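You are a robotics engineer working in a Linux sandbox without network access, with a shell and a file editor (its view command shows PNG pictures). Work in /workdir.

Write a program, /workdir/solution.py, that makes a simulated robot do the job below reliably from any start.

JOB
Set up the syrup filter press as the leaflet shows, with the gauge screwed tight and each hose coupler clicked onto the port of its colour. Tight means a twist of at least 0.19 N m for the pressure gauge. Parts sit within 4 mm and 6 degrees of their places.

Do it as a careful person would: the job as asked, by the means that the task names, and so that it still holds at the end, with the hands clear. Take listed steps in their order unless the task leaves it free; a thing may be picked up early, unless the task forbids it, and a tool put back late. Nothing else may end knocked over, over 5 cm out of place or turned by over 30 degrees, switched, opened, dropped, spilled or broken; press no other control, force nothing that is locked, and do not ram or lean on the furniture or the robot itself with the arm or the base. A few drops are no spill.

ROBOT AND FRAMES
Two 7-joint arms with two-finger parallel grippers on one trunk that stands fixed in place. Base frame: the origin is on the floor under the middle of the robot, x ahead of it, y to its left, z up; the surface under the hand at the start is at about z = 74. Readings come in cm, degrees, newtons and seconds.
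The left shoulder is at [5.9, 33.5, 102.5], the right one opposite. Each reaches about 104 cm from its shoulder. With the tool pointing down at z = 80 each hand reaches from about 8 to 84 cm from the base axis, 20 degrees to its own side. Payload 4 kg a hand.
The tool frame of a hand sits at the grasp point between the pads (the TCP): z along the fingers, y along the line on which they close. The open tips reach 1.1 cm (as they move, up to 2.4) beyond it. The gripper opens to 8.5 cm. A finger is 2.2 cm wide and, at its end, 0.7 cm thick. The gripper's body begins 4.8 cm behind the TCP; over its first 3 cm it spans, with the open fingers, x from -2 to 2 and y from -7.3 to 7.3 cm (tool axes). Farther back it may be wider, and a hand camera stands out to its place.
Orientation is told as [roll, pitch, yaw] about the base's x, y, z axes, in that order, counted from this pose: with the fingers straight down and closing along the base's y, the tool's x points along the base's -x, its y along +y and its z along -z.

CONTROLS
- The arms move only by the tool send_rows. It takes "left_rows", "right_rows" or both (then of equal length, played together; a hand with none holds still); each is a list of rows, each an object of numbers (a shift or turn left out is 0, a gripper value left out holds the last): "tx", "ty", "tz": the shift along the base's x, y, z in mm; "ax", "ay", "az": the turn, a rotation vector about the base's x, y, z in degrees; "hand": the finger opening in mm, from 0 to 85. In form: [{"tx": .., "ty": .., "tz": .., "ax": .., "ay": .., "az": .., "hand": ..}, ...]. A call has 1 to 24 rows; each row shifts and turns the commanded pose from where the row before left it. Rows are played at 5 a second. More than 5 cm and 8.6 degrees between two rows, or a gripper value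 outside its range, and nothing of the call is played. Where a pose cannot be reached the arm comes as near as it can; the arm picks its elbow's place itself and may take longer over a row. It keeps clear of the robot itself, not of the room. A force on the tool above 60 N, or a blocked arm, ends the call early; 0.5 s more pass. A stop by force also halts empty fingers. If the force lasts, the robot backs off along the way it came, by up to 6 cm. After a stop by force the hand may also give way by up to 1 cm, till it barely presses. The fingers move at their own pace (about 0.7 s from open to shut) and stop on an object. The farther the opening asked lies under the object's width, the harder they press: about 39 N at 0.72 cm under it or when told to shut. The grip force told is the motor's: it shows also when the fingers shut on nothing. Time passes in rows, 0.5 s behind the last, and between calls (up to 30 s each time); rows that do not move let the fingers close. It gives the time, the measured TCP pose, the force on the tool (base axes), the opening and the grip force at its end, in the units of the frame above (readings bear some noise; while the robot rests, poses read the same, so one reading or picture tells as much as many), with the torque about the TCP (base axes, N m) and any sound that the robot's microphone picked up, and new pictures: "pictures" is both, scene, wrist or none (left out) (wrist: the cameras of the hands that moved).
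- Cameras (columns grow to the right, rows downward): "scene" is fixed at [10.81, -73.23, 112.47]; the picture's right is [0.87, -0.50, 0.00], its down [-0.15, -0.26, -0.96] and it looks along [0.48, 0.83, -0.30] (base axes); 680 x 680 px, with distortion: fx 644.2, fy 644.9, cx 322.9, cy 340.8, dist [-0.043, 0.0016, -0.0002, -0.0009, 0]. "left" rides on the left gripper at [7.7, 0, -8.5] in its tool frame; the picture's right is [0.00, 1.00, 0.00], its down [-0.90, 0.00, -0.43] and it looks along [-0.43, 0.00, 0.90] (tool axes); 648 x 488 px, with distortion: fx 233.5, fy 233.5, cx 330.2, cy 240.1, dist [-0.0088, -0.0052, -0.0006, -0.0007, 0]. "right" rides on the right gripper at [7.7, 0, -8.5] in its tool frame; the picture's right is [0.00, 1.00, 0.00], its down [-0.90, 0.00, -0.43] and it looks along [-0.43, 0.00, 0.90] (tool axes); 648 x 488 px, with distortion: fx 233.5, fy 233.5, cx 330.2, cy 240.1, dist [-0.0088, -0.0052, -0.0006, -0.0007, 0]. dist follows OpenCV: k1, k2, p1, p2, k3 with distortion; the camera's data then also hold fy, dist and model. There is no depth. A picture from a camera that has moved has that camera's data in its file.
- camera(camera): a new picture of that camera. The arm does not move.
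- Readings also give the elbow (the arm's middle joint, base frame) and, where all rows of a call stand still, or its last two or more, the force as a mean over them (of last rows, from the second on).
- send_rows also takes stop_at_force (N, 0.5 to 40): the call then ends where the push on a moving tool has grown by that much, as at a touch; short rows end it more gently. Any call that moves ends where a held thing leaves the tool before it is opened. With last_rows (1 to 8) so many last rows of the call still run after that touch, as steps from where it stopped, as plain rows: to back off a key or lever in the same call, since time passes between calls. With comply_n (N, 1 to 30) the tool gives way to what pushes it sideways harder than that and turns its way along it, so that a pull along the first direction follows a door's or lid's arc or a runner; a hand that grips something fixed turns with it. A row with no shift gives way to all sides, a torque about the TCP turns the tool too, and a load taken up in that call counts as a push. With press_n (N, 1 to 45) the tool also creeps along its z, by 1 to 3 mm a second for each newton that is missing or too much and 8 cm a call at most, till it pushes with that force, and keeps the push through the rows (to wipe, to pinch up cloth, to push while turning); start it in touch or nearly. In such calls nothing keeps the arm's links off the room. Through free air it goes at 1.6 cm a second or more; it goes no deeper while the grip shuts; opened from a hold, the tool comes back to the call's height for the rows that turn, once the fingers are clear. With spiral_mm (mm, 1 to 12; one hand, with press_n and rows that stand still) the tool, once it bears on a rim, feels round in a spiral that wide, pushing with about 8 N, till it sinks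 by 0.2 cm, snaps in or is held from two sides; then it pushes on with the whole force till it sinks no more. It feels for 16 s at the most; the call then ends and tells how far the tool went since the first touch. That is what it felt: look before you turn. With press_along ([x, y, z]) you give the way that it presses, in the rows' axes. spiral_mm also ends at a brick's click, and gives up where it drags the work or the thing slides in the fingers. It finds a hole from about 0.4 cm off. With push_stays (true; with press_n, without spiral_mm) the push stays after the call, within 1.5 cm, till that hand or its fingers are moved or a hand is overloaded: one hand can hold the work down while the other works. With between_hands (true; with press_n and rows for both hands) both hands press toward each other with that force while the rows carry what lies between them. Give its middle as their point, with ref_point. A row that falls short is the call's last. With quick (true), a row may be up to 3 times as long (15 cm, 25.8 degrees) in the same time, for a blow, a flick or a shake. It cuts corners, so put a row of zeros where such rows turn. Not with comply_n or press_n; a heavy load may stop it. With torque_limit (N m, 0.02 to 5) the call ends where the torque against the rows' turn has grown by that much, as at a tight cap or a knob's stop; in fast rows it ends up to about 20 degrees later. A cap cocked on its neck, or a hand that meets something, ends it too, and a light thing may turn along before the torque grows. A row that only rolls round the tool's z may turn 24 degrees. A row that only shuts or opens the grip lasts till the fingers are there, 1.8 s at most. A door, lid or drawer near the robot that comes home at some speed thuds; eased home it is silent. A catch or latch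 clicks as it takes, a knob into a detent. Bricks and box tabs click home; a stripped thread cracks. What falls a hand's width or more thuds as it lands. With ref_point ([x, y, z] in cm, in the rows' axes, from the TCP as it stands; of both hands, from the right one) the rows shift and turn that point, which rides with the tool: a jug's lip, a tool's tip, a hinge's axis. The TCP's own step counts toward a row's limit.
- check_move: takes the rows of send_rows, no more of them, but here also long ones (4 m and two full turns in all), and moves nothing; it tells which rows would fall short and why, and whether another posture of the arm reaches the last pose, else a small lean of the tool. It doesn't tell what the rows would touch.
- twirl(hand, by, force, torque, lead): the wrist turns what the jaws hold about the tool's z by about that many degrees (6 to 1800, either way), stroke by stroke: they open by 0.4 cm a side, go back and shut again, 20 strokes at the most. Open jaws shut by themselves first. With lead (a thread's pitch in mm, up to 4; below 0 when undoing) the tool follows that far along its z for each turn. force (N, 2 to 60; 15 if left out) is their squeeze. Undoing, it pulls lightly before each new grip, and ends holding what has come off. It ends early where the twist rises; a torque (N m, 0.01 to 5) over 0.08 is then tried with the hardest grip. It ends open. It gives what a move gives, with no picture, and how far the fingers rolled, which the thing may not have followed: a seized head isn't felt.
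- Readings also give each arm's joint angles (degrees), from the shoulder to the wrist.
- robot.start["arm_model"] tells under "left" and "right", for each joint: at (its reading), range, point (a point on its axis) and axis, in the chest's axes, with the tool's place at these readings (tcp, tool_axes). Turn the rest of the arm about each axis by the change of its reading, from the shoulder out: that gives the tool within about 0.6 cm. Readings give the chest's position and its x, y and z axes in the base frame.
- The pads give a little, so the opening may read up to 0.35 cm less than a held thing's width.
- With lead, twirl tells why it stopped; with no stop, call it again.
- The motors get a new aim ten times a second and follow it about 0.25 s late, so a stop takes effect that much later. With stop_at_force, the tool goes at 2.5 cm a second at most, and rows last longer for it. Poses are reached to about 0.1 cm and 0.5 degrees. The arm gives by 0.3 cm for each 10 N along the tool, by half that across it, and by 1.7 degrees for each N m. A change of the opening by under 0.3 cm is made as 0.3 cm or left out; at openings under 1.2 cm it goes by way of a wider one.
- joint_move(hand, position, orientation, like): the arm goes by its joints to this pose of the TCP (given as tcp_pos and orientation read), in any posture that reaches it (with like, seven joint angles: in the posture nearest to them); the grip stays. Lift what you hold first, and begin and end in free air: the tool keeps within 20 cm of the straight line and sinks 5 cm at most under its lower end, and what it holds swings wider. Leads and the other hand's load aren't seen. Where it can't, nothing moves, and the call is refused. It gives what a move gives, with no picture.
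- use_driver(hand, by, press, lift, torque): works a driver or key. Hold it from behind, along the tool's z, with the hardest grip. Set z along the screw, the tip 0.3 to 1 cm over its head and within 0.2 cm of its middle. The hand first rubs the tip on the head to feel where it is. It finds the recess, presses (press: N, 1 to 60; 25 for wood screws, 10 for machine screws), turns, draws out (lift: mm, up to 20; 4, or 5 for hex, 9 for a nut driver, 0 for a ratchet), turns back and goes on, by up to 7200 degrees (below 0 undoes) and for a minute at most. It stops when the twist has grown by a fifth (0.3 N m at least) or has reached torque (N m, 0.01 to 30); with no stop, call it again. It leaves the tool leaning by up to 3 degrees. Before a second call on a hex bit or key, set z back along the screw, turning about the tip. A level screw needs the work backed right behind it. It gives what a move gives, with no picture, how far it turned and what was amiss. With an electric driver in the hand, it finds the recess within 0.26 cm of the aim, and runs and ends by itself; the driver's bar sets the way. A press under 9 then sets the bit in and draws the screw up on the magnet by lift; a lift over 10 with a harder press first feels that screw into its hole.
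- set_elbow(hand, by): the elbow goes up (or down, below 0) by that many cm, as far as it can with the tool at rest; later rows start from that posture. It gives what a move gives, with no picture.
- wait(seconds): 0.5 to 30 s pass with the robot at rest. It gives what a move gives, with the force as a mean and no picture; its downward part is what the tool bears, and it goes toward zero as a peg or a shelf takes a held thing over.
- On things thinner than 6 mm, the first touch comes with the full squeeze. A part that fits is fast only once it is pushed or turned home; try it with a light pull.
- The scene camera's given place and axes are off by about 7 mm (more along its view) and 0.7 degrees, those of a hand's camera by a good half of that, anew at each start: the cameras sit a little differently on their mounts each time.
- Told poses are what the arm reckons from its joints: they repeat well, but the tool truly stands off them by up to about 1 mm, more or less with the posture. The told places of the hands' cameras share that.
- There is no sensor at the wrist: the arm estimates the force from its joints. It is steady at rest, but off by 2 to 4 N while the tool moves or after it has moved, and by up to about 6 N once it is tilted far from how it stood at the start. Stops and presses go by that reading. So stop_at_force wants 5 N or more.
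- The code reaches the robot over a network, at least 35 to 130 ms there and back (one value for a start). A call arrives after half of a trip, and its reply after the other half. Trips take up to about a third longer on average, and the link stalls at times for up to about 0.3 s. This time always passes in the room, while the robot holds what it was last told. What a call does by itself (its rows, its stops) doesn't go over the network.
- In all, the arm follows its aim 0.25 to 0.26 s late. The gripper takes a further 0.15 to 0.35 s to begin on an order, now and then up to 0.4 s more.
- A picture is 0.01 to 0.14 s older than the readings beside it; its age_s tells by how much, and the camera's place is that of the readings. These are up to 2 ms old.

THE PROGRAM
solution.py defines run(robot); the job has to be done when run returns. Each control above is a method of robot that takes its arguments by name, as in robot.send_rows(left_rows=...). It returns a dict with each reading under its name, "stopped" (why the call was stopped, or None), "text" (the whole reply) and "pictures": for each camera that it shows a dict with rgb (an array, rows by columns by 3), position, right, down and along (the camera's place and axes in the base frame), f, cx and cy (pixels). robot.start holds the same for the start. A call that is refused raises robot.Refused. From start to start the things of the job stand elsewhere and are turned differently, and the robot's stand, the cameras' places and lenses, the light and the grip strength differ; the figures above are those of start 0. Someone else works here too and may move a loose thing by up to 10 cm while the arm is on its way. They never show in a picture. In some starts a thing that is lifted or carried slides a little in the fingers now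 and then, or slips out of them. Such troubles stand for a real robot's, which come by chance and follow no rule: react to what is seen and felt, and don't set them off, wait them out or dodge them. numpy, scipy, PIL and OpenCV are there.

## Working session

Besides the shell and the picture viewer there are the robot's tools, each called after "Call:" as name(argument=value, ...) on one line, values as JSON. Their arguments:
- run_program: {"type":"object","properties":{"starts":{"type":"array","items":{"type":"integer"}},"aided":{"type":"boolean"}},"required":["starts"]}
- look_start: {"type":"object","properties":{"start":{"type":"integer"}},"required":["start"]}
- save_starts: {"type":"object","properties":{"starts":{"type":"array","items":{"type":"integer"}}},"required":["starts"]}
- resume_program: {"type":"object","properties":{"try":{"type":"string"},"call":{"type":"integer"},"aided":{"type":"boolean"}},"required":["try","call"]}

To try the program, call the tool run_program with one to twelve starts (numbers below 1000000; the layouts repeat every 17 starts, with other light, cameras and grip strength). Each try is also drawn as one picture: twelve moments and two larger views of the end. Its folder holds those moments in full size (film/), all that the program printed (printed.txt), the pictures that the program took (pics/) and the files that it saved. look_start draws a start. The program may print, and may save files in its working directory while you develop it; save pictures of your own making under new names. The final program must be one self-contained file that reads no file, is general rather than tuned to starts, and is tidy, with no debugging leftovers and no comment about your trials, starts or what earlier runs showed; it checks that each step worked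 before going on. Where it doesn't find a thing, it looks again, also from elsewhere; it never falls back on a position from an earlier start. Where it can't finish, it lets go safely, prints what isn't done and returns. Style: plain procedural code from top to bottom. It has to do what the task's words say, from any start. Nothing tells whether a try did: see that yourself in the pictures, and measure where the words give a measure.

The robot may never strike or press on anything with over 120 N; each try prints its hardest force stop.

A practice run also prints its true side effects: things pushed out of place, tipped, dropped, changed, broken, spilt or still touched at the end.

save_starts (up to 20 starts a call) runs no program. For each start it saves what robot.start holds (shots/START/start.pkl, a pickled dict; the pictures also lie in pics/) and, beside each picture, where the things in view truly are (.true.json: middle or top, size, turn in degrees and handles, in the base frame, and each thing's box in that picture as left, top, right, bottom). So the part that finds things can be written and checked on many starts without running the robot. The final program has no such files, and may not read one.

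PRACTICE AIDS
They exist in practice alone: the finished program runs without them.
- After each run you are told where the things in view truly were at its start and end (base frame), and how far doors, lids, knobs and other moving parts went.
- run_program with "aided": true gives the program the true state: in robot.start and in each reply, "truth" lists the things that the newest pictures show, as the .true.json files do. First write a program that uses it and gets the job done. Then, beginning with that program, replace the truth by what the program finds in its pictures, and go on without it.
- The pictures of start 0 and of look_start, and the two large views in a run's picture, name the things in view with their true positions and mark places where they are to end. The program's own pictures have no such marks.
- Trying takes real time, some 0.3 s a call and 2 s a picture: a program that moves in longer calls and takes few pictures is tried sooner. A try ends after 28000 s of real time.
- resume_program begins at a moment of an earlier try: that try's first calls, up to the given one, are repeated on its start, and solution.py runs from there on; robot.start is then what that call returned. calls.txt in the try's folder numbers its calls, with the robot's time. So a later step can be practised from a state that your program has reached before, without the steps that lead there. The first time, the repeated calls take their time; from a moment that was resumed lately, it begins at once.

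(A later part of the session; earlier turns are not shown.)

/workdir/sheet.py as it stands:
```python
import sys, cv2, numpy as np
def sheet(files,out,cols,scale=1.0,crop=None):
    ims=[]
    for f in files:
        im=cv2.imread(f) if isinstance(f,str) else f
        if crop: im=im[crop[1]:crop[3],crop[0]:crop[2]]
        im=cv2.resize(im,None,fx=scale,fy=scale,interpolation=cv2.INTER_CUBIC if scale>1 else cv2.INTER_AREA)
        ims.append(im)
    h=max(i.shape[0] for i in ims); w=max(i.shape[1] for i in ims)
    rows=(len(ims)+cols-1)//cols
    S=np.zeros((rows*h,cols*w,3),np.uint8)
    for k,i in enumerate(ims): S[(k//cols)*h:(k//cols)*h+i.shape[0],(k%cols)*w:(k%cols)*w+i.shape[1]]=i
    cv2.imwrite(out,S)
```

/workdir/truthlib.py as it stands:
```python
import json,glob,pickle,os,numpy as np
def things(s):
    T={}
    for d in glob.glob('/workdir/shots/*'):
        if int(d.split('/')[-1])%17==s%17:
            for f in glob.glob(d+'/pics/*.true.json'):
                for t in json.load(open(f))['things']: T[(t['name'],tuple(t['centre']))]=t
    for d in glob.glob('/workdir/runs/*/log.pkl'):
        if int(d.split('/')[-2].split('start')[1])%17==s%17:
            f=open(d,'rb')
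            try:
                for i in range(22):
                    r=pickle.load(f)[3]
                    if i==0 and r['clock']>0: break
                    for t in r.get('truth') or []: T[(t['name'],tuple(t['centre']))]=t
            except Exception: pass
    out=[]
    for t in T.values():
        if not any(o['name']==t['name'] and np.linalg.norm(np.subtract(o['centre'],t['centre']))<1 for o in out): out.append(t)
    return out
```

```bash
cd /workdir && cat src/d_plan.py src/e_steps.py
```

```text
# ---------------------------------------------------------------- choosing a grip

APPROACH, LIFT, OPEN_BY = 5.0, 6.0, 1.2
DIRECT = 2.0  # a way that costs more is worse than laying the part down and gripping it anew


def side_grips(yaw, width, half, heights, floors, overhangs, most_tilt, breadth=None):
    """Grips across a width; the more of the gripped face lies under the pads, the less they cost.

    The face reaches half to either side and over some heights. The pads end at a floor
    height and overhang the edge of the face that is farther from the hand.
    """
    breadth = breadth or half
    face = np.array(list(product(np.linspace(-breadth, breadth, 15), [0], np.linspace(*heights, 25))))
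    for tilt, floor, overhang in product(span(most_tilt, 10), floors, overhangs):
        sine, cosine = np.sin(np.radians(tilt)), np.cos(np.radians(tilt))
        for side in {np.sign(tilt) or 1, np.sign(tilt) or -1}:
            tips = frame((side * (1.1 * abs(cosine) - half - overhang), 0, floor + 1.1 * abs(sine)), 0, tilt)
            x, _, z = apply(inv(tips), face).T
            covered = (abs(x) < 1.1) & (z > 0) & (z < 3.7)
            area = covered.mean() * 2 * breadth * np.ptp(heights)
            if area > 0.9:
                cost = 1.2 / area + 0.3 * abs(x[covered].mean()) + yaw / 225 + ((tilt - 10) / 130) ** 2
                tool = backed(frame(yaw=yaw) @ tips @ FINGERS_DOWN, tip_reach(width))
                yield Record(tool=tool, width=width, opening=width + OPEN_BY, slack=0.0, cost=cost)


@lru_cache(None)
def grips_on(kind):
    """The tool poses, in a part's frame, by which it can be held."""
    if kind in THICK:
        floors = (EAR_TOP + 0.3, TALL["frame"] + 0.25, TALL["waffle"] + 0.25)
        common = (EAR_TOP, TALL[kind]), floors, (-0.25, 0.25, 0.75, 1.25, 1.75), 90
        return [*side_grips(0, TAB_WIDTH, THICK[kind] / 2, *common),
                *side_grips(90, THICK[kind], TAB_WIDTH / 2, *common)]
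    if kind in COUPLERS:
        return list(side_grips(0, 2 * COUPLER_RADIUS, COUPLER_RADIUS, (0, 2.4), (0.3,), (-0.25, -0.8), 140, 0.5))
    return list(side_grips(0, GAUGE_WIDTH, 0.85, (1.2, 3.0), (0.5, 1.0), (0.25, 0.5, 0.8), 70, 0.5))


def pinch_pose(width, middle, flip, roll, tilt, depth, along, aside):
    """A tool pose across a coupler's axis, or from end to end where the width is its length."""
    if width == COUPLER_LENGTH:
        tips = frame((0, along, middle), pitch=90 + tilt / 4) @ frame((0, 0, -depth), 90 + flip)
    else:
        tips = frame((0, 0, middle + along), pitch=90 + tilt) @ frame((0, aside, -depth), flip)
    return backed(frame(yaw=roll) @ tips @ FINGERS_DOWN, tip_reach(width))


def pinches(part):
    """Yields the roomiest finger tip grips on a coupler that lies in a corner, by a random search."""
    world, random = surroundings(part), np.random.default_rng(0)
    top = heading(part.pose[2, :2])
    low, high = np.array([[top - 50, -60, 0.3, -0.6, -0.3], [top + 50, 60, 0.9, 0.6, 0.3]])
    styles = (2 * COUPLER_RADIUS, 1.2), (BARB_WIDTH, 3.7), (COUPLER_LENGTH, COUPLER_LENGTH / 2)
    for (width, middle), hand, flip in product(styles, HANDS, (0, 180)):
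        trials = random.uniform(low, high, (150, 5))
        for scatter in (0.15, 0.1, 0.06, 0.04, 0.02, 0):
            tools = np.array([pinch_pose(width, middle, flip, *trial) for trial in trials])
            placed = part.pose @ tools
            room = np.min([clearance(hand, placed, gap, world) for gap in (width, width + 0.9)], 0)
            hardest = strain(hand, np.array([placed, backed(placed, APPROACH), shifted(placed, LIFT * UP)])).max(0)
            costs = (3.0 - 4 * np.minimum(room, 0.3) - trials[:, 2] + abs(trials[:, 3:]) @ (0.3, 1)
                     + 20 * np.maximum(hardest - 0.9, 0))
            best = np.argsort(costs)[:10]
            jitter = random.normal(size=(60, 5)) * (high - low) * scatter
            trials = np.vstack([trials[best], np.clip(trials[random.choice(best, 60)] + jitter, low, high)])
        if room[best[0]] > -0.5:
            yield Record(tool=tools[best[0]], width=width, opening=width + 0.9, cost=costs[best[0]],
                         slack=max(0.05 - room[best[0]], 0))


def symmetries(kind):
    return np.array([frame(yaw=yaw) for yaw in range(0, 360, 180 if kind in THICK else 15)])


def effort(hand, tools, slack=0.0):
    """The cost of the hardest among some tool poses (last axis); infinite out of reach."""
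    most = strain(hand, tools).max(-1)
    return np.where(most <= 1 + slack / 2, 0.7 * most ** 2, np.inf)


def with_retreat(tools):
    """Adds the poses by which the open hand leaves the last of some tool poses."""
    last = tools[..., -1:, :, :]
    return np.concatenate([tools, backed(last, APPROACH / 2), backed(last, APPROACH)], -3)


def unobstructed(hand, options, costs, width, opening, world, slack):
    """Which rows of tool poses are within reach and, but for some slack, touch nothing."""
    left = np.flatnonzero(np.isfinite(costs))
    for keys, gap in ((np.s_[-3:-2], width), (np.s_[-3:], opening), (np.s_[:-3], width)):
        if len(left):
            spare = clearance(hand, options[left, keys].reshape(-1, 4, 4), gap, world)
            left = left[spare.reshape(len(left), -1).min(1) >= -slack]
    return left


def plans(part, goals, most=20.0, grips=None):
    """Yields ways to take a part and set it at one of the goals, the cheapest first, up to a cost."""
    world, turns, grips = surroundings(part), symmetries(part.kind), grips or grips_on(part.kind)
    tools = np.array([grip.tool for grip in grips])[:, None, None]
    taking = np.array([shifted(part.pose, LIFT * UP), part.pose])
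    keys = [with_retreat(way @ turns[:, None] @ tools) for way in [taking] + [goal.way for goal in goals]]
    efforts = {hand: [effort(hand, options) for options in keys] for hand in HANDS}
    queue = [(grip.cost + goal.cost + efforts[hand][0][g].min() + efforts[hand][n][g].min(), hand, g, n, ())
             for hand, (g, grip), (n, goal) in product(HANDS, enumerate(grips), enumerate(goals, 1))]

    @lru_cache(None)
    def free(hand, g, n):
        return unobstructed(hand, keys[n][g], efforts[hand][n][g], grips[g].width, grips[g].opening,
                            goals[n - 1].world if n else world, grips[g].slack)

    heapify(queue)
    while queue and queue[0][0] < most:
        cost, hand, g, n, checked = heappop(queue)
        grip, goal = grips[g], goals[n - 1]
        if checked:
            yield Record(hand=hand, grip=grip, tool=turns[checked[0]] @ grip.tool, goal=goal, cost=cost)
        elif len(free(hand, g, 0)) and len(free(hand, g, n)):
            firsts, lasts = free(hand, g, 0), free(hand, g, n)
            swing = (posture(hand, keys[0][g][firsts, 0]).joints[:, None]
                     - posture(hand, keys[n][g][lasts, 0]).joints)
            total = efforts[hand][0][g][firsts, None] + efforts[hand][n][g][lasts] + norm(swing, axis=2) / 1000
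            heappush(queue, (grip.cost + goal.cost + total.min(), hand, g, n, (firsts[total.min(1).argmin()],)))


def cheapest(part, goals, most):
    return next((plan.cost for plan in plans(part, goals, most)), np.inf)


def deliveries(hand, part, goals):
    """Yields the tool poses that take a held part to one of the goals, the cheapest first."""
    now, width = tool_pose(hand), opening_of(hand)
    for slack in (0.1, 0.25, 0.45):
        found = []
        for goal in goals:
            keys = with_retreat(goal.way @ symmetries(part.kind)[:, None] @ inv(part.pose) @ now)
            swing = norm(posture(hand, keys[:, 0]).joints - posture(hand, now).joints, axis=1)
            costs = goal.cost + effort(hand, keys, slack) + np.sqrt(swing) / 25
            found += [(costs[n], keys[n, :-2])
                      for n in unobstructed(hand, keys, costs, width, width + OPEN_BY, goal.world, slack)]
        for _, tools in sorted(found, key=lambda one: one[0])[:2]:
            yield tools


def on_stand(x, y, z, yaw=0.0):
    return S.stand.pose @ frame((x, y, z), yaw)


def in_stand(part):
    return inv(S.stand.pose) @ part.pose


def along_rails(plate):
    return apply(in_stand(plate), (0, 0, EAR_LOW))[0]


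def stack_end():
    """Where the plates that hang in the stand end, along its x."""
    return max([HEAD_FACE] + [along_rails(plate) + THICK[plate.kind] / 2 for plate in S.stack])


def stack_place(index):
    """Where the middle of a plate of the closed stack belongs, along the stand's x."""
    return HEAD_FACE + sum(THICK[kind] + 0.01 for kind in STACK[:index]) + THICK[STACK[index]] / 2


def pushed_stack(face):
    """The plates in the stand as they will be when pushed as far as a face."""
    pushed = []
    for plate in S.stack[::-1]:
        excess = max(along_rails(plate) + THICK[plate.kind] / 2 - face, 0)
        pushed.insert(0, thing(plate.kind, shifted(plate.pose, -excess * S.stand.pose[:3, 0])))
        face -= THICK[plate.kind]
    return pushed


def plate_goal(part, gap):
    """Down behind the stack and along the rails: home, or short of it by a gap, to be gripped anew."""
    half = THICK[part.kind] / 2
    end = stack_end() + gap + half if gap else stack_place(len(S.stack))
    entry = end if gap else min(stack_end() + half + 0.7, (stack_end() + TAIL_FACE) / 2)
    top = PLATE_SEAT + max([EAR_TOP] + [TALL[plate.kind] for plate in S.stack]) + 0.8
    corners = (entry, top), (entry, PLATE_SEAT + 0.25), (end, PLATE_SEAT + 0.25), (end, PLATE_SEAT)
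    cost = 0 if not gap else 1.0 + 0.1 * gap if end + half + 0.5 < TAIL_FACE else np.inf
    return Record(way=np.array([on_stand(x, 0, z) for x, z in corners]), cost=cost,
                  world=surroundings(part, *S.stack, added=pushed_stack(end - half)))


def port_pose(kind, height):
    return on_stand(PORT_X, PORT_Y if COLOUR[kind] == "green" else -PORT_Y, height)


def goals_for(part):
    """Where a part belongs: each goal has the part's way in, a cost, and what is in the way."""
    if part.kind in THICK:
        return [plate_goal(part, gap) for gap in (0, 2.2, 4.0)]
    if part.kind in COUPLERS:
        way = [port_pose(part.kind, PORT_TOP + 2), port_pose(part.kind, PORT_SEAT)]
    else:
        way = [on_stand(PORT_X, 0, z, yaw) for z, yaw in
               ((PIPE_TOP + 2, 0), (PIPE_SEAT, -30), (PIPE_SEAT, 30), (PIPE_SEAT, 0))]
    return [Record(way=np.array(way), cost=0, world=surroundings(part))]


def free_spots(part, count):
    """Roomy places on the table, all between things that were seen to rest on it."""
    resting = [apply(t.pose, skin(t.solids, 30)) for t in S.things if t.pose[2, 3] < S.table + 4]
    S.ground = cv2.convexHull(np.vstack([S.ground, *[p[:, :2] for p in resting]]).astype(np.float32))[:, 0]
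    spots = S.stand.pose[:3, 3] + level_shifts(40, 1)
    spots = spots[[cv2.pointPolygonTest(S.ground, spot[:2], True) > 0 for spot in spots]]
    merit = distance(gather(others(part)), spots + 3 * UP, 9.0) - 0.04 * norm(spots - S.stand.pose[:3, 3], axis=1)
    for _ in range(count):
        best = spots[merit.argmax()]
        merit[norm(spots - best, axis=1) < 10] = -np.inf
        yield best


def layovers(part):
    """Goals on the table from which a part can be gripped anew and brought to its place."""
    found, present = [], part.pose
    for spot in free_spots(part, 4):
        for yaw in range(0, 360, 30):
            part.pose = frame(spot + COUPLER_RADIUS * UP, yaw) @ frame((-2, 0, 0), pitch=90)
            onward = cheapest(part, goals_for(part), DIRECT - 0.2)
            if np.isfinite(onward):
                way = np.array([shifted(part.pose, 4 * UP), shifted(part.pose, 0.1 * UP)])
                found.append(Record(way=way, cost=onward, world=surroundings(part)))
        part.pose = present
        if len(found) > 7:
            break
    return found


# ---------------------------------------------------------------- looking round

SURVEY_HEIGHT = 39.0
LIKELY = 0.2


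def begin(robot):
    vars(S).clear()
    S.robot, S.reply, S.things, S.stack, S.table = robot, robot.start, [], [], TABLE_HEIGHT
    chest = frame(robot.start["chest position"])
    chest[:3, :3] = np.transpose(robot.start["chest axes"])
    S.shoulder = {hand: apply(chest, (6.0, 33.3 * SIDE[hand], 0)) for hand in HANDS}
    S.aim = {hand: tool_pose(hand) for hand in HANDS}
    S.mount = {hand: np.eye(4) for hand in HANDS}
    S.stand, S.parking, S.fitted, S.ground, S.sounds = None, {}, [], np.zeros((0, 2)), set()


def travel_to_any(hand, tools, costs, opening=None):
    """Goes to the cheapest of some tool poses that is free and can be reached."""
    swing = norm(posture(hand, tools).joints - posture(hand, S.aim[hand]).joints, axis=1)
    costs = costs + effort(hand, tools[:, None]) + swing / 600
    order = [n for n in np.argsort(costs) if np.isfinite(costs[n])]
    world = surroundings()
    free = (n for n in order if clearance(hand, tools[n:n + 1], 8.5, world)[0] > 2.5)
    return any(travel(hand, tools[n], opening) for n in islice(free, 3))


@lru_cache(None)
def attitudes():
    """Tool poses at the origin in many orientations, and the tilt of each."""
    choices = [(0, 0)] + list(product((15, 30, 45, 60), range(0, 360, 30)))
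    tools = [frame(yaw=toward, pitch=tilt) @ frame(yaw=turn - toward) @ FINGERS_DOWN
             for tilt, toward in choices for turn in range(0, 360, 30)]
    return np.array(tools), np.repeat([tilt for tilt, _ in choices], 12)


def park(hand):
    """Takes a hand up and out to its own side."""
    if hand in S.parking and norm(S.aim[hand][:3, 3] - S.parking[hand]) < 1:
        return True
    tools, tilts = attitudes()
    places = [(32, S.stand.pose[1, 3] + SIDE[hand] * aside, S.table + 36) for aside in (44, 36, 28)]
    costs = np.concatenate([tilts / 60 + 0.4 * n for n in range(len(places))])
    if not travel_to_any(hand, np.vstack([shifted(tools, place) for place in places]), costs):
        return False
    S.parking[hand] = S.aim[hand][:3, 3]
    return True


def view_of(hand, target, reach, turn=None):
    """A picture of a place from about some distance, or None; turn is the yaw wished for the hand."""
    tools, tilts = attitudes()
    tools = shifted(tools, target - tools[:, :3, :3] @ (3 - 0.1 * reach, 0, reach))
    world = surroundings()
    costs = tilts / 80 + [2.0 * hidden(world, apply(tool, (7.7, 0, -8.5)), target[None])[0] for tool in tools]
    if turn is not None:
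        costs += abs(wrap(heading(tools[:, :3, 1].T) - 90 - turn)) / 60
    park(OTHER[hand])
    return look(hand) if travel_to_any(hand, tools, costs, 8.5) else None


def look_at(target, reach):
    """A picture of a place by the hand on its side, else by the other one; None if neither can."""
    for hand in sorted(HANDS, key=lambda hand: norm(S.shoulder[hand] - target) + 0.3 * norm(S.aim[hand][:3, 3] - target)):
        view = view_of(hand, target, reach)
        if view:
            return view
    return None


def fit_leaflet(views):
    """Fits the leaflet together with the plinth that it stands on."""
    pair, shifts = [t for t in S.things if t.kind in ("leaflet", "plinth")], level_shifts(2.5, 0.25)
    best = shifts[sum(evidence(item, views, shifts, 1.0) for item in pair).argmax()]
    for item in pair:
        item.pose = shifted(item.pose, best)
    refine(pair, views, (0.4, 0.4, 0, 0, 0, 1.5), (3, 2, 1.5))


def survey():
    """Finds the stand, the holders with their plates and the leaflet, and calibrates the cameras."""
    views = [make_view(hand, S.reply) for hand in HANDS]
    middle = np.mean([S.aim[hand][1, 3] for hand in HANDS]) + 7
    for hand in HANDS:
        rise = max(0, S.table + SURVEY_HEIGHT - S.aim[hand][2, 3])
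        move(hand, [shifted(S.aim[hand], (-2, 0, rise))])
        swing_to(hand, frame((44, middle + 24 * SIDE[hand], S.table + SURVEY_HEIGHT), 180, 26) @ FINGERS_DOWN)
    views += [look(hand) for hand in HANDS]
    for kind in ("stand", *RACKS):
        S.things.append(detect(kind, views))
    S.stand, *racks = S.things
    refine([S.stand, *racks], views, (0.7, 0.7, 0, 0, 0, 3), (14, 8, 5, 3, 2, 1.5), calibrate=HANDS)
    report('first', S.things, views)  # DEV
    leaflet = detect("leaflet", views)
    S.things += [leaflet, thing("plinth", leaflet.pose @ inv(LEAFLET_ON_PLINTH))]
    for hand, rack in zip(HANDS[::-1], sorted(racks, key=lambda rack: rack.pose[1, 3])):
        views += filter(None, [view_of(hand, rack.pose[:3, 3] + 16 * UP, 9, -90 * SIDE[hand])])
    refine([S.stand, *racks], views, (0.7, 0.7, 0, 0, 0, 3), (8, 5, 3, 2, 1.5, 1.5), calibrate=HANDS)
    fit_leaflet(views)
    report('second', S.things, views)  # DEV
    S.things = others(*racks)
    for rack in racks:
        S.things.append(thing(rack.kind.replace("rack", "holder"), rack.pose))
        S.things += [thing(kind, rack.pose @ frame(slot)) for kind, slot in zip(RACKS[rack.kind], slots(rack.kind))]
    for kind in FITTINGS:
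        part = detect(kind, views)
        report('glimpse', [part] if part else [], views)  # DEV
        if part and part.score > LIKELY:
            S.things.append(part)


def overviews(near):
    """Yields pictures of the table: about a place first, then from all round the stand."""
    places = [S.stand.pose[:3, 3] + (ahead, aside, 0) for ahead, aside in product((-12, 8), (0, -20, 20, -42, 42))]
    for place in sorted([near, *places], key=lambda place: norm(place - near)):
        yield from filter(None, [look_at(np.r_[place[:2], S.table + 8], 20)])


def find(kind):
    """Looks for a loose part afresh and confirms it from close by; returns it, or None."""
    known = [t for t in others(*S.stack, *S.fitted) if t.kind == kind]
    S.things, views = others(*known), []
    for view in overviews((known or [S.stand])[0].pose[:3, 3]):
        views.append(view)
        part = detect(kind, views)
        report('found', [part] if part else [], views)  # DEV
        if part and part.score > LIKELY:
            views += filter(None, [look_at(apply(part.pose, 2 * UP), 10)])
            part = detect(kind, views[-2:])
            if part and part.score > LIKELY and track(part, views[-1]):
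                S.things.append(part)
                return part
    return None
```

```bash
cd /workdir && cat src/f_steps.py; cat src/y_dev.py devtail.py
```

```text
# ---------------------------------------------------------------- close looks

def is_seen(part, view):
    """Whether a close view shows a part as its pose says."""
    if part.kind in COUPLERS:
        return (edge_share(part, [view])[0] > 0.2 and colour_share(part, [view])[0] > 0.6
                and spill(part, [view])[0] < (0.15 if part.pose[2, 3] < S.table + 5 else 1))
    return edge_share(part, [view])[0] > 0.35


def track(part, view):
    """Fits a resting part to a close view; tells whether it is about where it was expected."""
    pivot = part.pose[:3, 3]
    poses = [turned(part.pose, yaw * UP, pivot) for yaw in span(12 if part.kind in COUPLERS else 3, 3)]
    best_pose(part, [view], poses, level_shifts(0.7, 0.1), 1.0, evidence if part.kind == "gauge" else likeness)
    refine([part], [view], (0.3, 0.3, 0, 0, 0, 3), (3, 2, 1.5))
    report('track', [part], [view])  # DEV
    return is_seen(part, view)


def track_stand(view):
    """Fits the stand to a view, and takes along what is on it."""
    before = S.stand.pose
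    refine([S.stand], [view], (0.15, 0.15, 0, 0, 0, 0.7), (5, 3, 2, 1.5))
    for part in S.stack + S.fitted:
        part.pose = S.stand.pose @ inv(before) @ part.pose
    report('stand', [S.stand], [view])  # DEV


def track_held(hand, part, view):
    """Finds how a part sits between the pads: as it was taken, unless it has clearly slid by its weight."""
    pads, fits = tool_pose(hand) @ frame((0, 0, 1.2)), []
    was = part.pose  # DEV
    downs = unit(np.array([S.lifted_by[2, :3], pads[2, :3]]) * (-1, 0, -1)) @ pads[:3, :3].T
    for slides in (NO_SHIFT, np.vstack([downs * length for length in np.arange(0.3, 1.7, 0.1)])):
        best_pose(part, [view], [part.pose], slides, 1.0, evidence)
        refine([part], [view], (0.1, 0.1, 0.1, 0.7, 1.5, 0.7), (4, 3, 2), pads)
        fits.append((evidence(part, [view])[0], part.pose))
    part.pose = fits[int(fits[1][0] > 1.1 * fits[0][0] + 6)][1]
    print('held scores', fits[0][0].round(1), fits[1][0].round(1))  # DEV
    print('held moved', *[pads[:3, :3].T @ v for v in difference(was, part.pose)])  # DEV
    report('held', [part], [view])  # DEV


# ---------------------------------------------------------------- taking and bringing

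PRESS_GIVE = 0.05  # how far a press leaves the commanded pose under the tool, for each newton


def holding(hand):
    return opening_of(hand) > 0.6 and S.reply[hand + "_grip_force"] > 8


def carry(hand, part, tools, step=0.6, **options):
    held = inv(tool_pose(hand)) @ part.pose
    arrived = move(hand, tools, step, **options)
    part.pose = tool_pose(hand) @ held
    return arrived


def let_go(hand):
    set_fingers(hand, min(opening_of(hand) + OPEN_BY - 0.2, 8.5))
    move(hand, [backed(S.aim[hand], APPROACH)], 1.0)


def grasp(part, goals, grips=None):
    """Closes a hand on a part by a grip that suits one of the goals; returns the hand, or None."""
    for plan in islice(plans(part, goals, grips=grips), 6):
        hand, grip = plan.hand, plan.grip
        print('PLAN', part.kind, describe(plan))  # DEV
        park(OTHER[hand])
        if travel(hand, backed(part.pose @ plan.tool, APPROACH), grip.opening):
            break
    else:
        return None
    if not track(part, look(hand)):
        return None
    tool, part.source = part.pose @ plan.tool, part.pose
    move(hand, [backed(tool, APPROACH - 1), tool], 0.5, stop_at_force=10)
    if norm(difference(tool, tool_pose(hand))[0]) < 0.3:
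        set_fingers(hand, 0)
        if abs(opening_of(hand) - grip.width) < 0.45:
            off_middle = apply(inv(plan.tool), COUPLER_LENGTH / 2 * UP)[1]
            part.pose = shifted(part.pose, -off_middle * tool[:3, 1])
            return hand
        set_fingers(hand, grip.opening)
    move(hand, [backed(tool, APPROACH)], 1.0)
    return None


def pick_up(part, goals, grips=None):
    hand = grasp(part, goals, grips)
    if hand:
        carry(hand, part, [shifted(S.aim[hand], LIFT * UP)], 1.0)
    return hand if hand and holding(hand) else None


def bring_over(hand, part, make_goals):
    """Carries a part over a goal and lines it up by sight; returns the tool's way in, or None."""
    for attempt in range(5):
        for tools in deliveries(hand, part, make_goals(part)):
            shift, turn = difference(tool_pose(hand), tools[0])
            if attempt and norm(shift) < 0.8 and norm(turn) < 4:
                return tools
            if travel(hand, tools[0], load=part) or not holding(hand):
                break
        else:
            break
        if not holding(hand):
            break
        view = look(hand)
        track_held(hand, part, view)
        track_stand(view)
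    return None


def set_down(hand, part, goals):
    """Lays a held part down at one of some goals; tells whether the hand is free."""
    tools = bring_over(hand, part, lambda _: goals)
    if tools is not None:
        carry(hand, part, tools, 0.4, stop_at_force=8)
        let_go(hand)
    return not holding(hand)


def put_back(hand, part):
    way = np.array([shifted(part.source, LIFT * UP), part.source])
    return set_down(hand, part, [Record(way=way, cost=0, world=surroundings(part))])


def insert(hand, part, enter):
    """Brings a held part to its place and sets it in by a given means, in up to three goes."""
    for _ in range(3):
        tools = bring_over(hand, part, goals_for)
        if tools is None:
            break
        if enter(hand, part, tools):
            return holding(hand)
        carry(hand, part, [shifted(S.aim[hand], (tools[0][2, 3] - S.aim[hand][2, 3]) * UP)])
    if holding(hand):
        put_back(hand, part)
    return False


def push_down(hand, force, poses=(), **options):
    """Presses down with a force, standing still or going through some poses, and eases off again."""
    rows = rows_through(S.aim[hand], poses) or 8 * [{}]
    if call("send_rows", **{hand + "_rows": rows}, press_n=force, press_along=[0, 0, -1], **options)["stopped"]:
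        S.aim[hand] = tool_pose(hand)
    else:
        aim = [S.aim[hand], *poses][-1]
        reached = shifted(aim, (tool_pose(hand)[2, 3] - aim[2, 3]) * UP)
        S.aim[hand] = shifted(reached, -PRESS_GIVE * force * UP)
        move(hand, [reached])


# ---------------------------------------------------------------- plates

def plate_offsets(plate, index):
    """How far a plate is from its place in the stack: along the rails, across or up, and in degrees."""
    x, y, z = apply(in_stand(plate), (0, 0, TALL[plate.kind] / 2)) - (0, 0, PLATE_SEAT + TALL[plate.kind] / 2)
    yaw = wrap(2 * heading(in_stand(plate)[:3, 0])) / 2
    return abs(x - stack_place(index)), np.hypot(y, z), np.hypot(yaw, lean(plate.pose))


def is_hanging(plate):
    along, across, angle = plate_offsets(plate, len(S.stack))
    return along < TAIL_FACE - HEAD_FACE and across < 1 and angle < 12


def is_home(plate, index):
    along, across, angle = plate_offsets(plate, index)
    return np.hypot(along, across) < 0.3 and angle < 4


def track_hanging(plate, view):
    """Fits a plate that has been let go on the rails."""
    ears = frame((0, 0, EAR_LOW))
    settled = shifted(plate.pose, (S.stand.pose[2, 3] + RAIL_TOP - (plate.pose @ ears)[2, 3]) * UP)
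    upright = frame((settled @ ears)[:3, 3], heading(settled[:3, 0])) @ inv(ears)
    best_pose(plate, [view], [settled, upright], level_shifts(0.4, 0.1), 1.0)
    refine([plate], [view], (0.3, 0.3, 0.1, 2, 2, 2), (3, 2, 1.5), plate.pose @ ears)


def lower_plate(hand, plate, tools):
    carry(hand, plate, tools[:2], stop_at_force=8)
    if tool_pose(hand)[2, 3] > tools[1][2, 3] + 0.3:
        return False
    carry(hand, plate, tools[2:], 0.3, stop_at_force=8)
    return True


def slide_home(hand, plate):
    """Takes a plate that hangs on the rails along them to the stack."""
    way = goals_for(plate)[0].way[1:] @ frame(yaw=0 if in_stand(plate)[0, 0] > 0 else 180)
    carry(hand, plate, [shifted(S.aim[hand], 0.25 * UP), *way[1:] @ inv(plate.pose) @ tool_pose(hand)],
          0.3, stop_at_force=8)


def hang_plate(plate):
    """One go at hanging a plate against the stack; tells whether it is then seen there."""
    if is_hanging(plate):
        hand = grasp(plate, goals_for(plate)[:1])
        if hand:
            slide_home(hand, plate)
    else:
        hand = pick_up(plate, goals_for(plate))
        hand = hand if hand and insert(hand, plate, lower_plate) else None
    if not hand:
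        return False
    let_go(hand)
    view = look(hand)
    S.fitted.append(plate)
    track_stand(view)
    S.fitted.pop()
    track_hanging(plate, view)
    report('placed', [plate], [view])  # DEV
    if not (is_seen(plate, view) and is_home(plate, len(S.stack))):
        return False
    for earlier, pushed in zip(S.stack, pushed_stack(along_rails(plate) - THICK[plate.kind] / 2)):
        earlier.pose = pushed.pose
    S.stack.append(plate)
    return True


# ---------------------------------------------------------------- couplers

def lay_over(part):
    """Moves a part to where it can be gripped well, unless it lies so; tells whether it had to."""
    if cheapest(part, goals_for(part), DIRECT) < DIRECT:
        return False
    goals = layovers(part)
    grips = None if cheapest(part, goals, 20) < 20 else list(pinches(part))
    if next(plans(part, goals, grips=grips), None) is None:
        return False
    hand = pick_up(part, goals, grips)
    if hand and not set_down(hand, part, goals):
        put_back(hand, part)
    return True


def click_on(hand, coupler, tools):
    """Sets a coupler over its port and presses it; tells whether it sits on the port, clicked or not."""
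    seat = tools[-1][2, 3]
    carry(hand, coupler, [tools[0], shifted(tools[-1], -0.4 * UP)], 0.2, stop_at_force=6)
    held = inv(tool_pose(hand)) @ coupler.pose
    if tool_pose(hand)[2, 3] > seat + 0.75:
        push_down(hand, 15, spiral_mm=5)
    coupler.pose = tool_pose(hand) @ held
    return abs(tool_pose(hand)[2, 3] - seat) < 0.55


def grip_barb(hand, coupler):
    """Shifts the grip from a standing coupler's body to its barb, where the fingers bear on its collar."""
    collar = gather([Record(pose=port_pose(coupler.kind, PORT_SEAT + 0.15), solids=coupler.solids[:2])])
    tools = np.array([shifted(S.aim[hand], rise * UP) for rise in np.arange(1.5, 6, 0.1)])
    clear = room_for(collar, tools, skin(finger_solids(BARB_WIDTH), 0.3)) > 0.1
    set_fingers(hand, 2 * COUPLER_RADIUS + OPEN_BY)
    move(hand, [tools[clear.argmax()]], 0.6)
    take_up_drift(hand)
    set_fingers(hand, 0)
    return abs(opening_of(hand) - BARB_WIDTH) < 0.6


def press_home(hand, coupler):
    """Presses a coupler that sits on its port harder and harder; tells whether it has clicked."""
    seated = S.aim[hand][2, 3]
    for force in (20, 28):
        if "snap" not in S.sounds and S.aim[hand][2, 3] > seated - 0.3:
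            push_down(hand, force)
    if "snap" not in S.sounds and grip_barb(hand, coupler):
        for force in (36, 45):
            if "snap" not in S.sounds:
                push_down(hand, force)
    return "snap" in S.sounds


def fit_coupler(coupler):
    """One go at clicking a coupler onto its port; tells whether it clicked and is seen there."""
    hand = None if lay_over(coupler) else pick_up(coupler, goals_for(coupler))
    S.sounds.clear()
    if not (hand and insert(hand, coupler, click_on)):
        return False
    clicked = press_home(hand, coupler)
    let_go(hand)
    view = look(hand)
    track_stand(view)
    coupler.pose = port_pose(coupler.kind, PORT_SEAT)
    refine([coupler], [view], (0.1, 0.1, 0.1, 1, 1, 0), (3, 2))
    report('placed', [coupler], [view])  # DEV
    if not (clicked and is_seen(coupler, view)):
        return False
    S.fitted.append(coupler)
    return True


# ---------------------------------------------------------------- gauge

THREAD_PITCH, TIGHT = 0.15, 0.19


def pipe_turn(tool, angle):
    """A tool pose, turned about the pipe and lowered or raised as the thread leads."""
    return shifted(turned(tool, angle * UP, on_stand(PORT_X, 0, 0)[:3, 3]), THREAD_PITCH * angle / 360 * UP)


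def stroke_angles(hand, gauge, tool):
    """The angles, in tightening order, through which the hand is free to turn about the pipe."""
    ends = []
    for side in (1, -1):
        angles = side * np.arange(6, 85, 6)
        tools = np.array([pipe_turn(tool, angle) for angle in angles])
        free = (strain(hand, tools) < 0.9) & (clearance(hand, tools, GAUGE_WIDTH + OPEN_BY, surroundings(gauge)) > 0.3)
        ends.append(side * max(30, 6 * np.cumprod(free).sum()))
    return np.linspace(*ends, int(np.ceil((ends[0] - ends[1]) / 7.5)) + 1)


def start_thread(hand, gauge, tools):
    """Sets the gauge on the pipe, turns it under a light push, and tells by a pull whether it has caught."""
    angles = stroke_angles(hand, gauge, tools[-1])
    carry(hand, gauge, [pipe_turn(tools[0], angle) for angle in np.linspace(0, angles[0], 12)])
    seated = pipe_turn(tools[-1], angles[0])
    carry(hand, gauge, [seated], 0.15, stop_at_force=6)
    held, touch = inv(tool_pose(hand)) @ gauge.pose, S.aim[hand]
    if touch[2, 3] > seated[2, 3] + 1.3:
        return False
    push_down(hand, 6, [pipe_turn(touch, angle - angles[0]) for angle in angles[1:]])
    gauge.pose, turned_in = tool_pose(hand) @ held, S.aim[hand]
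    if carry(hand, gauge, [shifted(turned_in, 0.8 * UP)], 0.08, stop_at_force=7):
        return False
    carry(hand, gauge, [turned_in])
    gauge.stroke = [pipe_turn(shifted(turned_in, -0.15 * UP), angle - angles[-1]) for angle in angles]
    return True


def release_twist(hand):
    """Opens the fingers and tells the twist that they bore."""
    twist = S.reply[hand + "_wrist_torque"][2]
    set_fingers(hand, GAUGE_WIDTH + 1.0)
    return twist - S.reply[hand + "_wrist_torque"][2]


def screw_in(hand, stroke):
    """Turns the gauge stroke by stroke till it has twice in a row borne well over the twist that is asked."""
    borne = [0, release_twist(hand)]
    for _ in range(int(2500 / (7.5 * len(stroke))) + 6):
        here = np.argmin([norm(difference(S.aim[hand], tool)[1]) for tool in stroke])
        move(hand, stroke[here::-1])
        take_up_drift(hand)
        set_fingers(hand, 0)
        if abs(opening_of(hand) - GAUGE_WIDTH) > 0.45:
            return False
        if borne[-1] > 1.5 * TIGHT or not move(hand, stroke[1:], torque_limit=0.6):
            move(hand, [pipe_turn(S.aim[hand], -angle) for angle in range(1, 11)])
        borne.append(release_twist(hand))
        print('twist', round(borne[-1], 2))  # DEV
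        if borne[-2] > 1.5 * TIGHT and borne[-1] > 2 * TIGHT:
            return True
    return False


def fit_gauge(gauge):
    """One go at screwing the gauge onto its pipe; tells whether it is tight."""
    hand = pick_up(gauge, goals_for(gauge))
    if not (hand and insert(hand, gauge, start_thread)):
        return False
    tight = screw_in(hand, gauge.stroke)
    set_fingers(hand, GAUGE_WIDTH + 1.0)
    move(hand, [backed(S.aim[hand], APPROACH)], 1.0)
    gauge.pose = on_stand(PORT_X, 0, PIPE_SEAT)
    report('placed', [gauge], [look(hand)])  # DEV
    if tight:
        S.fitted.append(gauge)
    return tight


# ---------------------------------------------------------------- the job

def find_plate(kind, last):
    if last is None:
        return min([t for t in others(*S.stack) if t.kind == kind], key=lambda t: norm(in_stand(t)[:3, 3]))
    if is_hanging(last):
        return last
    view = look_at(apply(last.source if hasattr(last, 'source') else last.pose, 14 * UP), 12)
    for view in islice(overviews(last.pose[:3, 3]), 2):
        pass
    return last if view and track(last, view) else None


def install(kind):
    step = hang_plate if kind in THICK else fit_coupler if kind in COUPLERS else fit_gauge
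    part = None
    for _ in range(6):
        part = find_plate(kind, part) if kind in THICK else find(kind)
        if part is None:
            return False
        if step(part):
            return True
        print('AGAIN', kind)  # DEV
    return False


def run(robot):
    begin(robot)
    survey()
    for kind in (*STACK, *FITTINGS):
        if not install(kind):
            print("Not done:", kind)
            break
    for hand in HANDS:
        park(hand)
TRUTH = []
_NAMES = {'frame': 'filter frame', 'waffle': 'waffle plate', 'end plate': 'end plate', 'wedge': 'closing wedge', 'gauge': 'pressure gauge', 'red coupler': 'hose coupler', 'green coupler': 'hose coupler', 'stand': 'filter press stand', 'frame rack': 'slotted holder', 'waffle rack': 'slotted holder'}
def report(what, items, views):
    for item in items:
        h = TALL.get(item.kind) or {'gauge': 3.07, 'stand': 27.0}.get(item.kind, 5 if 'rack' in item.kind else 4.58)
        c = apply(item.pose, (0, 0, h / 2))
        ts = [t for t in TRUTH if t['name'] == _NAMES.get(item.kind)]
        t = min(ts, key=lambda t: norm(c - t['centre'])) if ts else None
        rel = to_numbers(in_stand(item) @ frame((0, 0, EAR_LOW if item.kind in THICK else 0))) if what == 'placed' else np.r_[c, to_numbers(item.pose)[3:]]
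        if what != 'placed' or item is items[-1]:
            print(what, item.kind, rel, 'edge', edge_share(item, views)[0].round(2), 'col', colour_share(item, views)[0].round(2), *(['err', (c - t['centre']).round(2), 'true yaw', t['yaw'], 'tilt', t['tilt']] if t else []))
    if len(views) > 3: print('   mounts', *[np.r_[difference(np.eye(4), S.mount[h])] for h in HANDS])
def describe(p):
    g = p.tool; tilt = (180 - lean(g)) * np.sign(g[2, 0] + 1e-6)
    return f"{p.hand[0]}{p.grip.width:.1f}/{tilt:.0f}{'g' if p.goal.cost else ''}{'s%.2f' % p.grip.slack if p.grip.slack else ''}:{p.cost:.1f}"
def judge():
    pass


# ---- development wrapper
import pickle as _pk, time as _tm
_run = run
class _Spy:
    def __init__(s, r): s.r = r; s.start = r.start; s.Refused = r.Refused; s.n = 0; s.f = open('log.pkl', 'wb'); s.t0 = _tm.process_time(); s.save('start', {}, r.start)
    def save(s, name, k, r):
        r = dict(r)
        if r.get('truth') and r.get('pictures'): TRUTH[:] = r['truth']
        if r.get('pictures'): r['pictures'] = {c: {**p, 'rgb': cv2.imencode('.jpg', np.asarray(p['rgb'])[:, :, ::-1], [1, 96, cv2.IMWRITE_JPEG_SAMPLING_FACTOR, 0x111111])[1]} for c, p in r['pictures'].items()}
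        st = dict(things=[(t.kind, t.pose.copy()) for t in getattr(S, 'things', [])], mount=dict(getattr(S, 'mount', {})), table=getattr(S, 'table', 74))
        _pk.dump((s.n, name, k, r, st), s.f); s.f.flush()
    def __getattr__(s, name):
        def f(**k):
            s.n += 1
            r = getattr(s.r, name)(**k); s.save(name, k, r)
            h = k.get('hand') or ('left' if 'left_rows' in k else 'right' if 'right_rows' in k else None)
            extra = [l[:230] for l in r['text'].split('\n') if not l.startswith(('left_', 'right_', 'chest', 'clock')) and 'joints allow' not in l]
            if name == 'check_move':
                if 'short' in r['text']: print(f'   #{s.n} check', extra)
            elif h: print(f'   #{s.n}', r['clock'], name[:5], h[0], {a: b for a, b in k.items() if not a.endswith('rows') and a not in ('hand', 'position', 'orientation', 'like', 'press_along')} or '', r[h + '_tcp_pos'], r[h + '_orientation'], 'F', r[h + '_ft_force'], 'T', r[h + '_wrist_torque'], 'w', r[h + '_grip_width'], 'q', [round(x) for x in r[h + '_joint angles']], *extra)
            else: print(f'   #{s.n}', name, *k.values(), *[e for e in extra if 'sound' in e or 'heard' in e])
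            return r
        return f
def run(robot):
    np.set_printoptions(precision=2, suppress=True, linewidth=200)
    spy = _Spy(robot); w = _tm.time()
    _run(spy)
    spy.camera(camera='scene'); judge()
    print('cpu', round(_tm.process_time() - spy.t0), 'wall', round(_tm.time() - w)); print(' ' * 2500)
```

```bash
cd /workdir; cat off.py; cat edit.py mkstate.py pr seg build.sh py
```

```text
"""offline helpers: load the sources, logs; draw"""
import glob, pickle, time, sys, os
src=''.join(open(f).read() for f in sorted(glob.glob('/workdir/src/*.py')))
open('/workdir/tmp/_all.py','w').write(src)
exec(compile(src,'/workdir/tmp/_all.py','exec'),globals())
np.set_printoptions(precision=2,suppress=True,linewidth=200)
from sheet import sheet
import truthlib
def load(d):
    out=[]
    if not os.path.exists(d+'/log.pkl'): d=glob.glob(f'/workdir/runs/{d}')[0]
    with open(d+'/log.pkl','rb') as f:
        while True:
            try: e=pickle.load(f)
            except Exception: break
            r=e[3]
            for c,p in (r.get('pictures') or {}).items(): p['rgb']=cv2.imdecode(p['rgb'],1)[:,:,::-1]
            out.append(e)
    return out
class Fake:
    Refused=Exception
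    def __init__(s,start): s.start=start
def draw(view,items=None,scale=2,crop=None):
    im=cv2.resize(view.rgb.astype(np.uint8)[:,:,::-1],None,fx=scale,fy=scale,interpolation=cv2.INTER_CUBIC).copy()
    items=S.things if items is None else items
    for it in items:
        world=gather(others(it)+[it,view.gripper])
        try: _,at,_=seen_edges(view,it,world,sample_step(it)/1.5)
        except ValueError: continue
        for u,v in (at+0.5)*scale-0.5: cv2.circle(im,(int(round(u*8)),int(round(v*8))),5,(255,0,255),-1,cv2.LINE_AA,3)
    if crop is not None:
        c=(pixels(projection(view),np.array([crop[0]]))[0]*scale).astype(int); h=crop[1]
        im=cv2.copyMakeBorder(im,h,h,h,h,0); c=np.clip(c,0,[im.shape[1]-2*h,im.shape[0]-2*h]); im=im[c[1]:c[1]+2*h,c[0]:c[0]+2*h]
    return im
def truth_world(s):
    """fills S.things from the saved truth of a layout"""
    begin(Fake(pickle.load(open(f'/workdir/shots/{s%17}/start.pkl','rb'))))
    T=truthlib.things(s); nc=0
    st=[t for t in T if 'stand' in t['name']][0]
    S.stand=thing('stand',frame((*st['centre'][:2],74),st['yaw'])); S.things.append(S.stand)
    lf=[t for t in T if 'leaflet' in t['name']] or [dict(centre=[st['centre'][0]+25.5,st['centre'][1]],yaw=-90)]
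    base=frame((*lf[0]['centre'][:2],74),lf[0]['yaw']+90)@frame((-9.63,0,0))
    S.things+=[thing('plinth',base),thing('leaflet',base@LEAFLET_ON_PLINTH)]
    for t in T:
        c=t['centre']
        if t['name'] in ('end plate','closing wedge'):
            rack='frame rack' if t['name']=='end plate' else 'waffle rack'; P=frame((*c[:2],74),t['yaw'])@frame((10 if rack=='frame rack' else -7.5,0,0))
            S.things.append(thing(rack.replace('rack','holder'),P))
            S.things+=[thing(k,P@frame(sl)) for sl,k in zip(slots(rack),RACKS[rack])]
        if 'gauge' in t['name']: S.things.append(thing('gauge',frame((*c[:2],74))))
        if 'coupler' in t['name']:
            S.things.append(thing(COUPLERS[nc],frame((*c[:2],75.14),t['yaw'])@frame((-2.3,0,0),0,90))); nc+=1
def restore(st):
    S.things=[thing(k,p.copy()) for k,p in st['things']]; S.mount=dict(st['mount'])
    if S.things: S.stand=S.things[0]
def views_of(L):
    """(index in log, view) for each camera call"""
    out=[]; last=L[0][3]
    for i,(n,name,k,r,st) in enumerate(L):
        if name=='camera' and k['camera']!='scene': out.append((i,make_view(k['camera'],{**last,'pictures':r['pictures']})))
        elif 'left_tcp_pos' in r: last=r
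    return out
def show(d,which,cols=3,scale=1,over=True):
    L=load(d); begin(Fake(L[0][3])); V=dict(views_of(L)); ims=[]
    for i in which:
        restore(L[min(i+1,len(L)-1)][4]); ims.append(draw(V[i],None if over else [],scale=scale))
    sheet(ims,'/workdir/tmp/s.png',cols)
def zoom(d,which,kind,cols=3,scale=4,half=220,over=True):
    L=load(d); begin(Fake(L[0][3])); V=dict(views_of(L)); ims=[]
    for i in which:
        restore(L[min(i+1,len(L)-1)][4]); v=V[i]
        it=min([t for t in S.things if t.kind==kind],key=lambda t:norm(t.pose[:3,3]-v.gripper.pose[:3,3]))
        ims.append(draw(v,None if over else [],scale=scale,crop=(apply(it.pose,(0,0,8 if kind in THICK else 2)),half)))
    sheet(ims,'/workdir/tmp/s.png',cols)
def state_at(d,i):
    """S as it was after call i"""
    L=load(d); begin(Fake(L[0][3])); restore(L[min(i+1,len(L)-1)][4])
    S.reply=[e[3] for e in L[:i+1] if 'left_tcp_pos' in e[3]][-1]; S.aim={h:tool_pose(h) for h in HANDS}
    inside = lambda t: (abs(in_stand(t)[:2, 3]) < (12, 7)).all()
    S.stack = sorted([t for t in S.things if t.kind in THICK and inside(t) and t.pose[2, 3] < 77], key=lambda t: in_stand(t)[0, 3])
    S.fitted = [t for t in S.things if t.kind in COUPLERS and inside(t) and t.pose[2, 3] < 86]
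    return L
def nearest(hand): return min([t for t in S.things if t.kind in COLOUR],key=lambda t:norm(apply(t.pose,(0,0,10 if t.kind in THICK else 2))-tool_pose(hand)[:3,3]))
def entries(d):
    f=open(d+'/log.pkl','rb')
    while True:
        try: yield pickle.load(f)
        except Exception: return
def dirs(args): return [x for a in args for x in sorted(glob.glob('/workdir/runs/'+a))]
def decode(r):
    return {c:{**p,'rgb':cv2.imdecode(p['rgb'],1)[:,:,::-1]} for c,p in r['pictures'].items()}
def middle_of(p): return apply(p.pose,(0,0,(TALL.get(p.kind) or {'gauge':3.07,'stand':27}.get(p.kind,4.58))/2))
def truth_for(p,truth):
    c=[t for t in truth if t['name']==_NAMES[p.kind]]
    return min(c,key=lambda t:norm(middle_of(p)-t['centre'])) if c else None
def set_stack():
    inside = lambda t: (abs(in_stand(t)[:2, 3]) < (12, 7)).all()
    S.stack = sorted([t for t in S.things if t.kind in THICK and inside(t) and t.pose[2, 3] < 77], key=lambda t: in_stand(t)[0, 3])
    S.fitted = [t for t in S.things if t.kind in COUPLERS and inside(t) and t.pose[2, 3] < 86]
def looks(d):
    """yields (n, hand, reply with pictures, truth) with S restored to before the look"""
    for n,name,k,r,st in entries(d):
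        if n==0: begin(Fake(r))
        if 'left_tcp_pos' in r: S.reply=r
        for h in HANDS:
            if name=='send_rows' and k.get(h+'_rows',[{}])[0].get('hand')==0: S.lifted_by=tool_pose(h)
        if name=='camera' and k['camera']!='scene' and len(st['things'])>8:
            restore(st); set_stack(); yield n,k['camera'],(lambda: make_view(k['camera'],{**S.reply,'pictures':decode(r)})),r.get('truth')
def sub(f,a,b):
    f='/workdir/src/'+f+'.py' if '.' not in f else f
    s=open(f).read(); assert s.count(a)==1,(f,a,s.count(a)); open(f,'w').write(s.replace(a,b))
def redef(f,text):
    """replaces top-level functions of the same names"""
    import re
    f='/workdir/src/'+f+'.py'; s=open(f).read()
    for block in re.split(r'\n\n\n(?=\S)',text.strip('\n')):
        name=re.search(r'^def (\w+)',block,re.M).group(1)
        m=re.search(r'^(@.*\n)?def '+name+r'\(.*\n(?:(?:[ \t].*)?\n)*?(?=\n\n\S|\Z)',s,re.M)
        assert m,name
        s=s[:m.start()]+block+'\n'+s[m.end():]
    open(f,'w').write(s)
def before(f,name,text):
    import re
    f='/workdir/src/'+f+'.py'; s=open(f).read()
    m=re.search(r'^(@.*\n)?def '+name+r'\(',s,re.M); assert m,name
    open(f,'w').write(s[:m.start()]+text.strip('\n')+'\n\n\n'+s[m.start():])
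def drop(f,name):
    import re
    f='/workdir/src/'+f+'.py'; s=open(f).read()
    m=re.search(r'^(@.*\n)?def '+name+r'\(.*\n(?:(?:[ \t].*)?\n)*',s,re.M); assert m,name
    open(f,'w').write(s[:m.start()]+s[m.end():])
import sys; from off import *
L=load(sys.argv[1]); st=L[int(sys.argv[2])][4]
print(f'''
def resume(robot):
    begin(robot)
    S.things = [thing(k, np.array(p)) for k, p in {[(k,p.round(5).tolist()) for k,p in st['things']]}]
    S.mount = {{h: np.array(m) for h, m in {[(h,m.round(6).tolist()) for h,m in st['mount'].items()]}}}
    S.stand = S.things[0]
    inside = lambda t: (abs(in_stand(t)[:2, 3]) < (12, 7)).all()
    S.stack = sorted([t for t in S.things if t.kind in THICK and inside(t) and t.pose[2, 3] < 77], key=lambda t: in_stand(t)[0, 3])
    S.fitted = [t for t in S.things if t.kind in COUPLERS and inside(t) and t.pose[2, 3] < 86]
''')
#!/bin/bash
# pr run [grep-pattern]
sed 's/ q \[[^]]*\]//; s/; the commanded pose.*//; s/ (\(left\|right\) hand)//' /workdir/runs/$1/printed.txt | grep -E "${2:-.}" | cut -c1-${3:-230}
#!/bin/bash
# seg run from to [width]
./pr $1 . 400 | sed 's/ T \[[^]]*\]//; s/send_ //; s/stop_at_force/saf/; s/ the force on the tool changed.*/ force/; s/  */ /g' | awk -v a=$2 -v b=$3 '/^ #[0-9]/{n=substr($1,2)+0} n>=a && n<=b' | cut -c1-${4:-170}
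#!/bin/bash
cd /workdir; cat src/*.py $@ devtail.py > solution.py; python -m py_compile solution.py
#!/bin/bash
cd /workdir; PYTHONPATH=/workdir:$PYTHONPATH exec python "$@"
```

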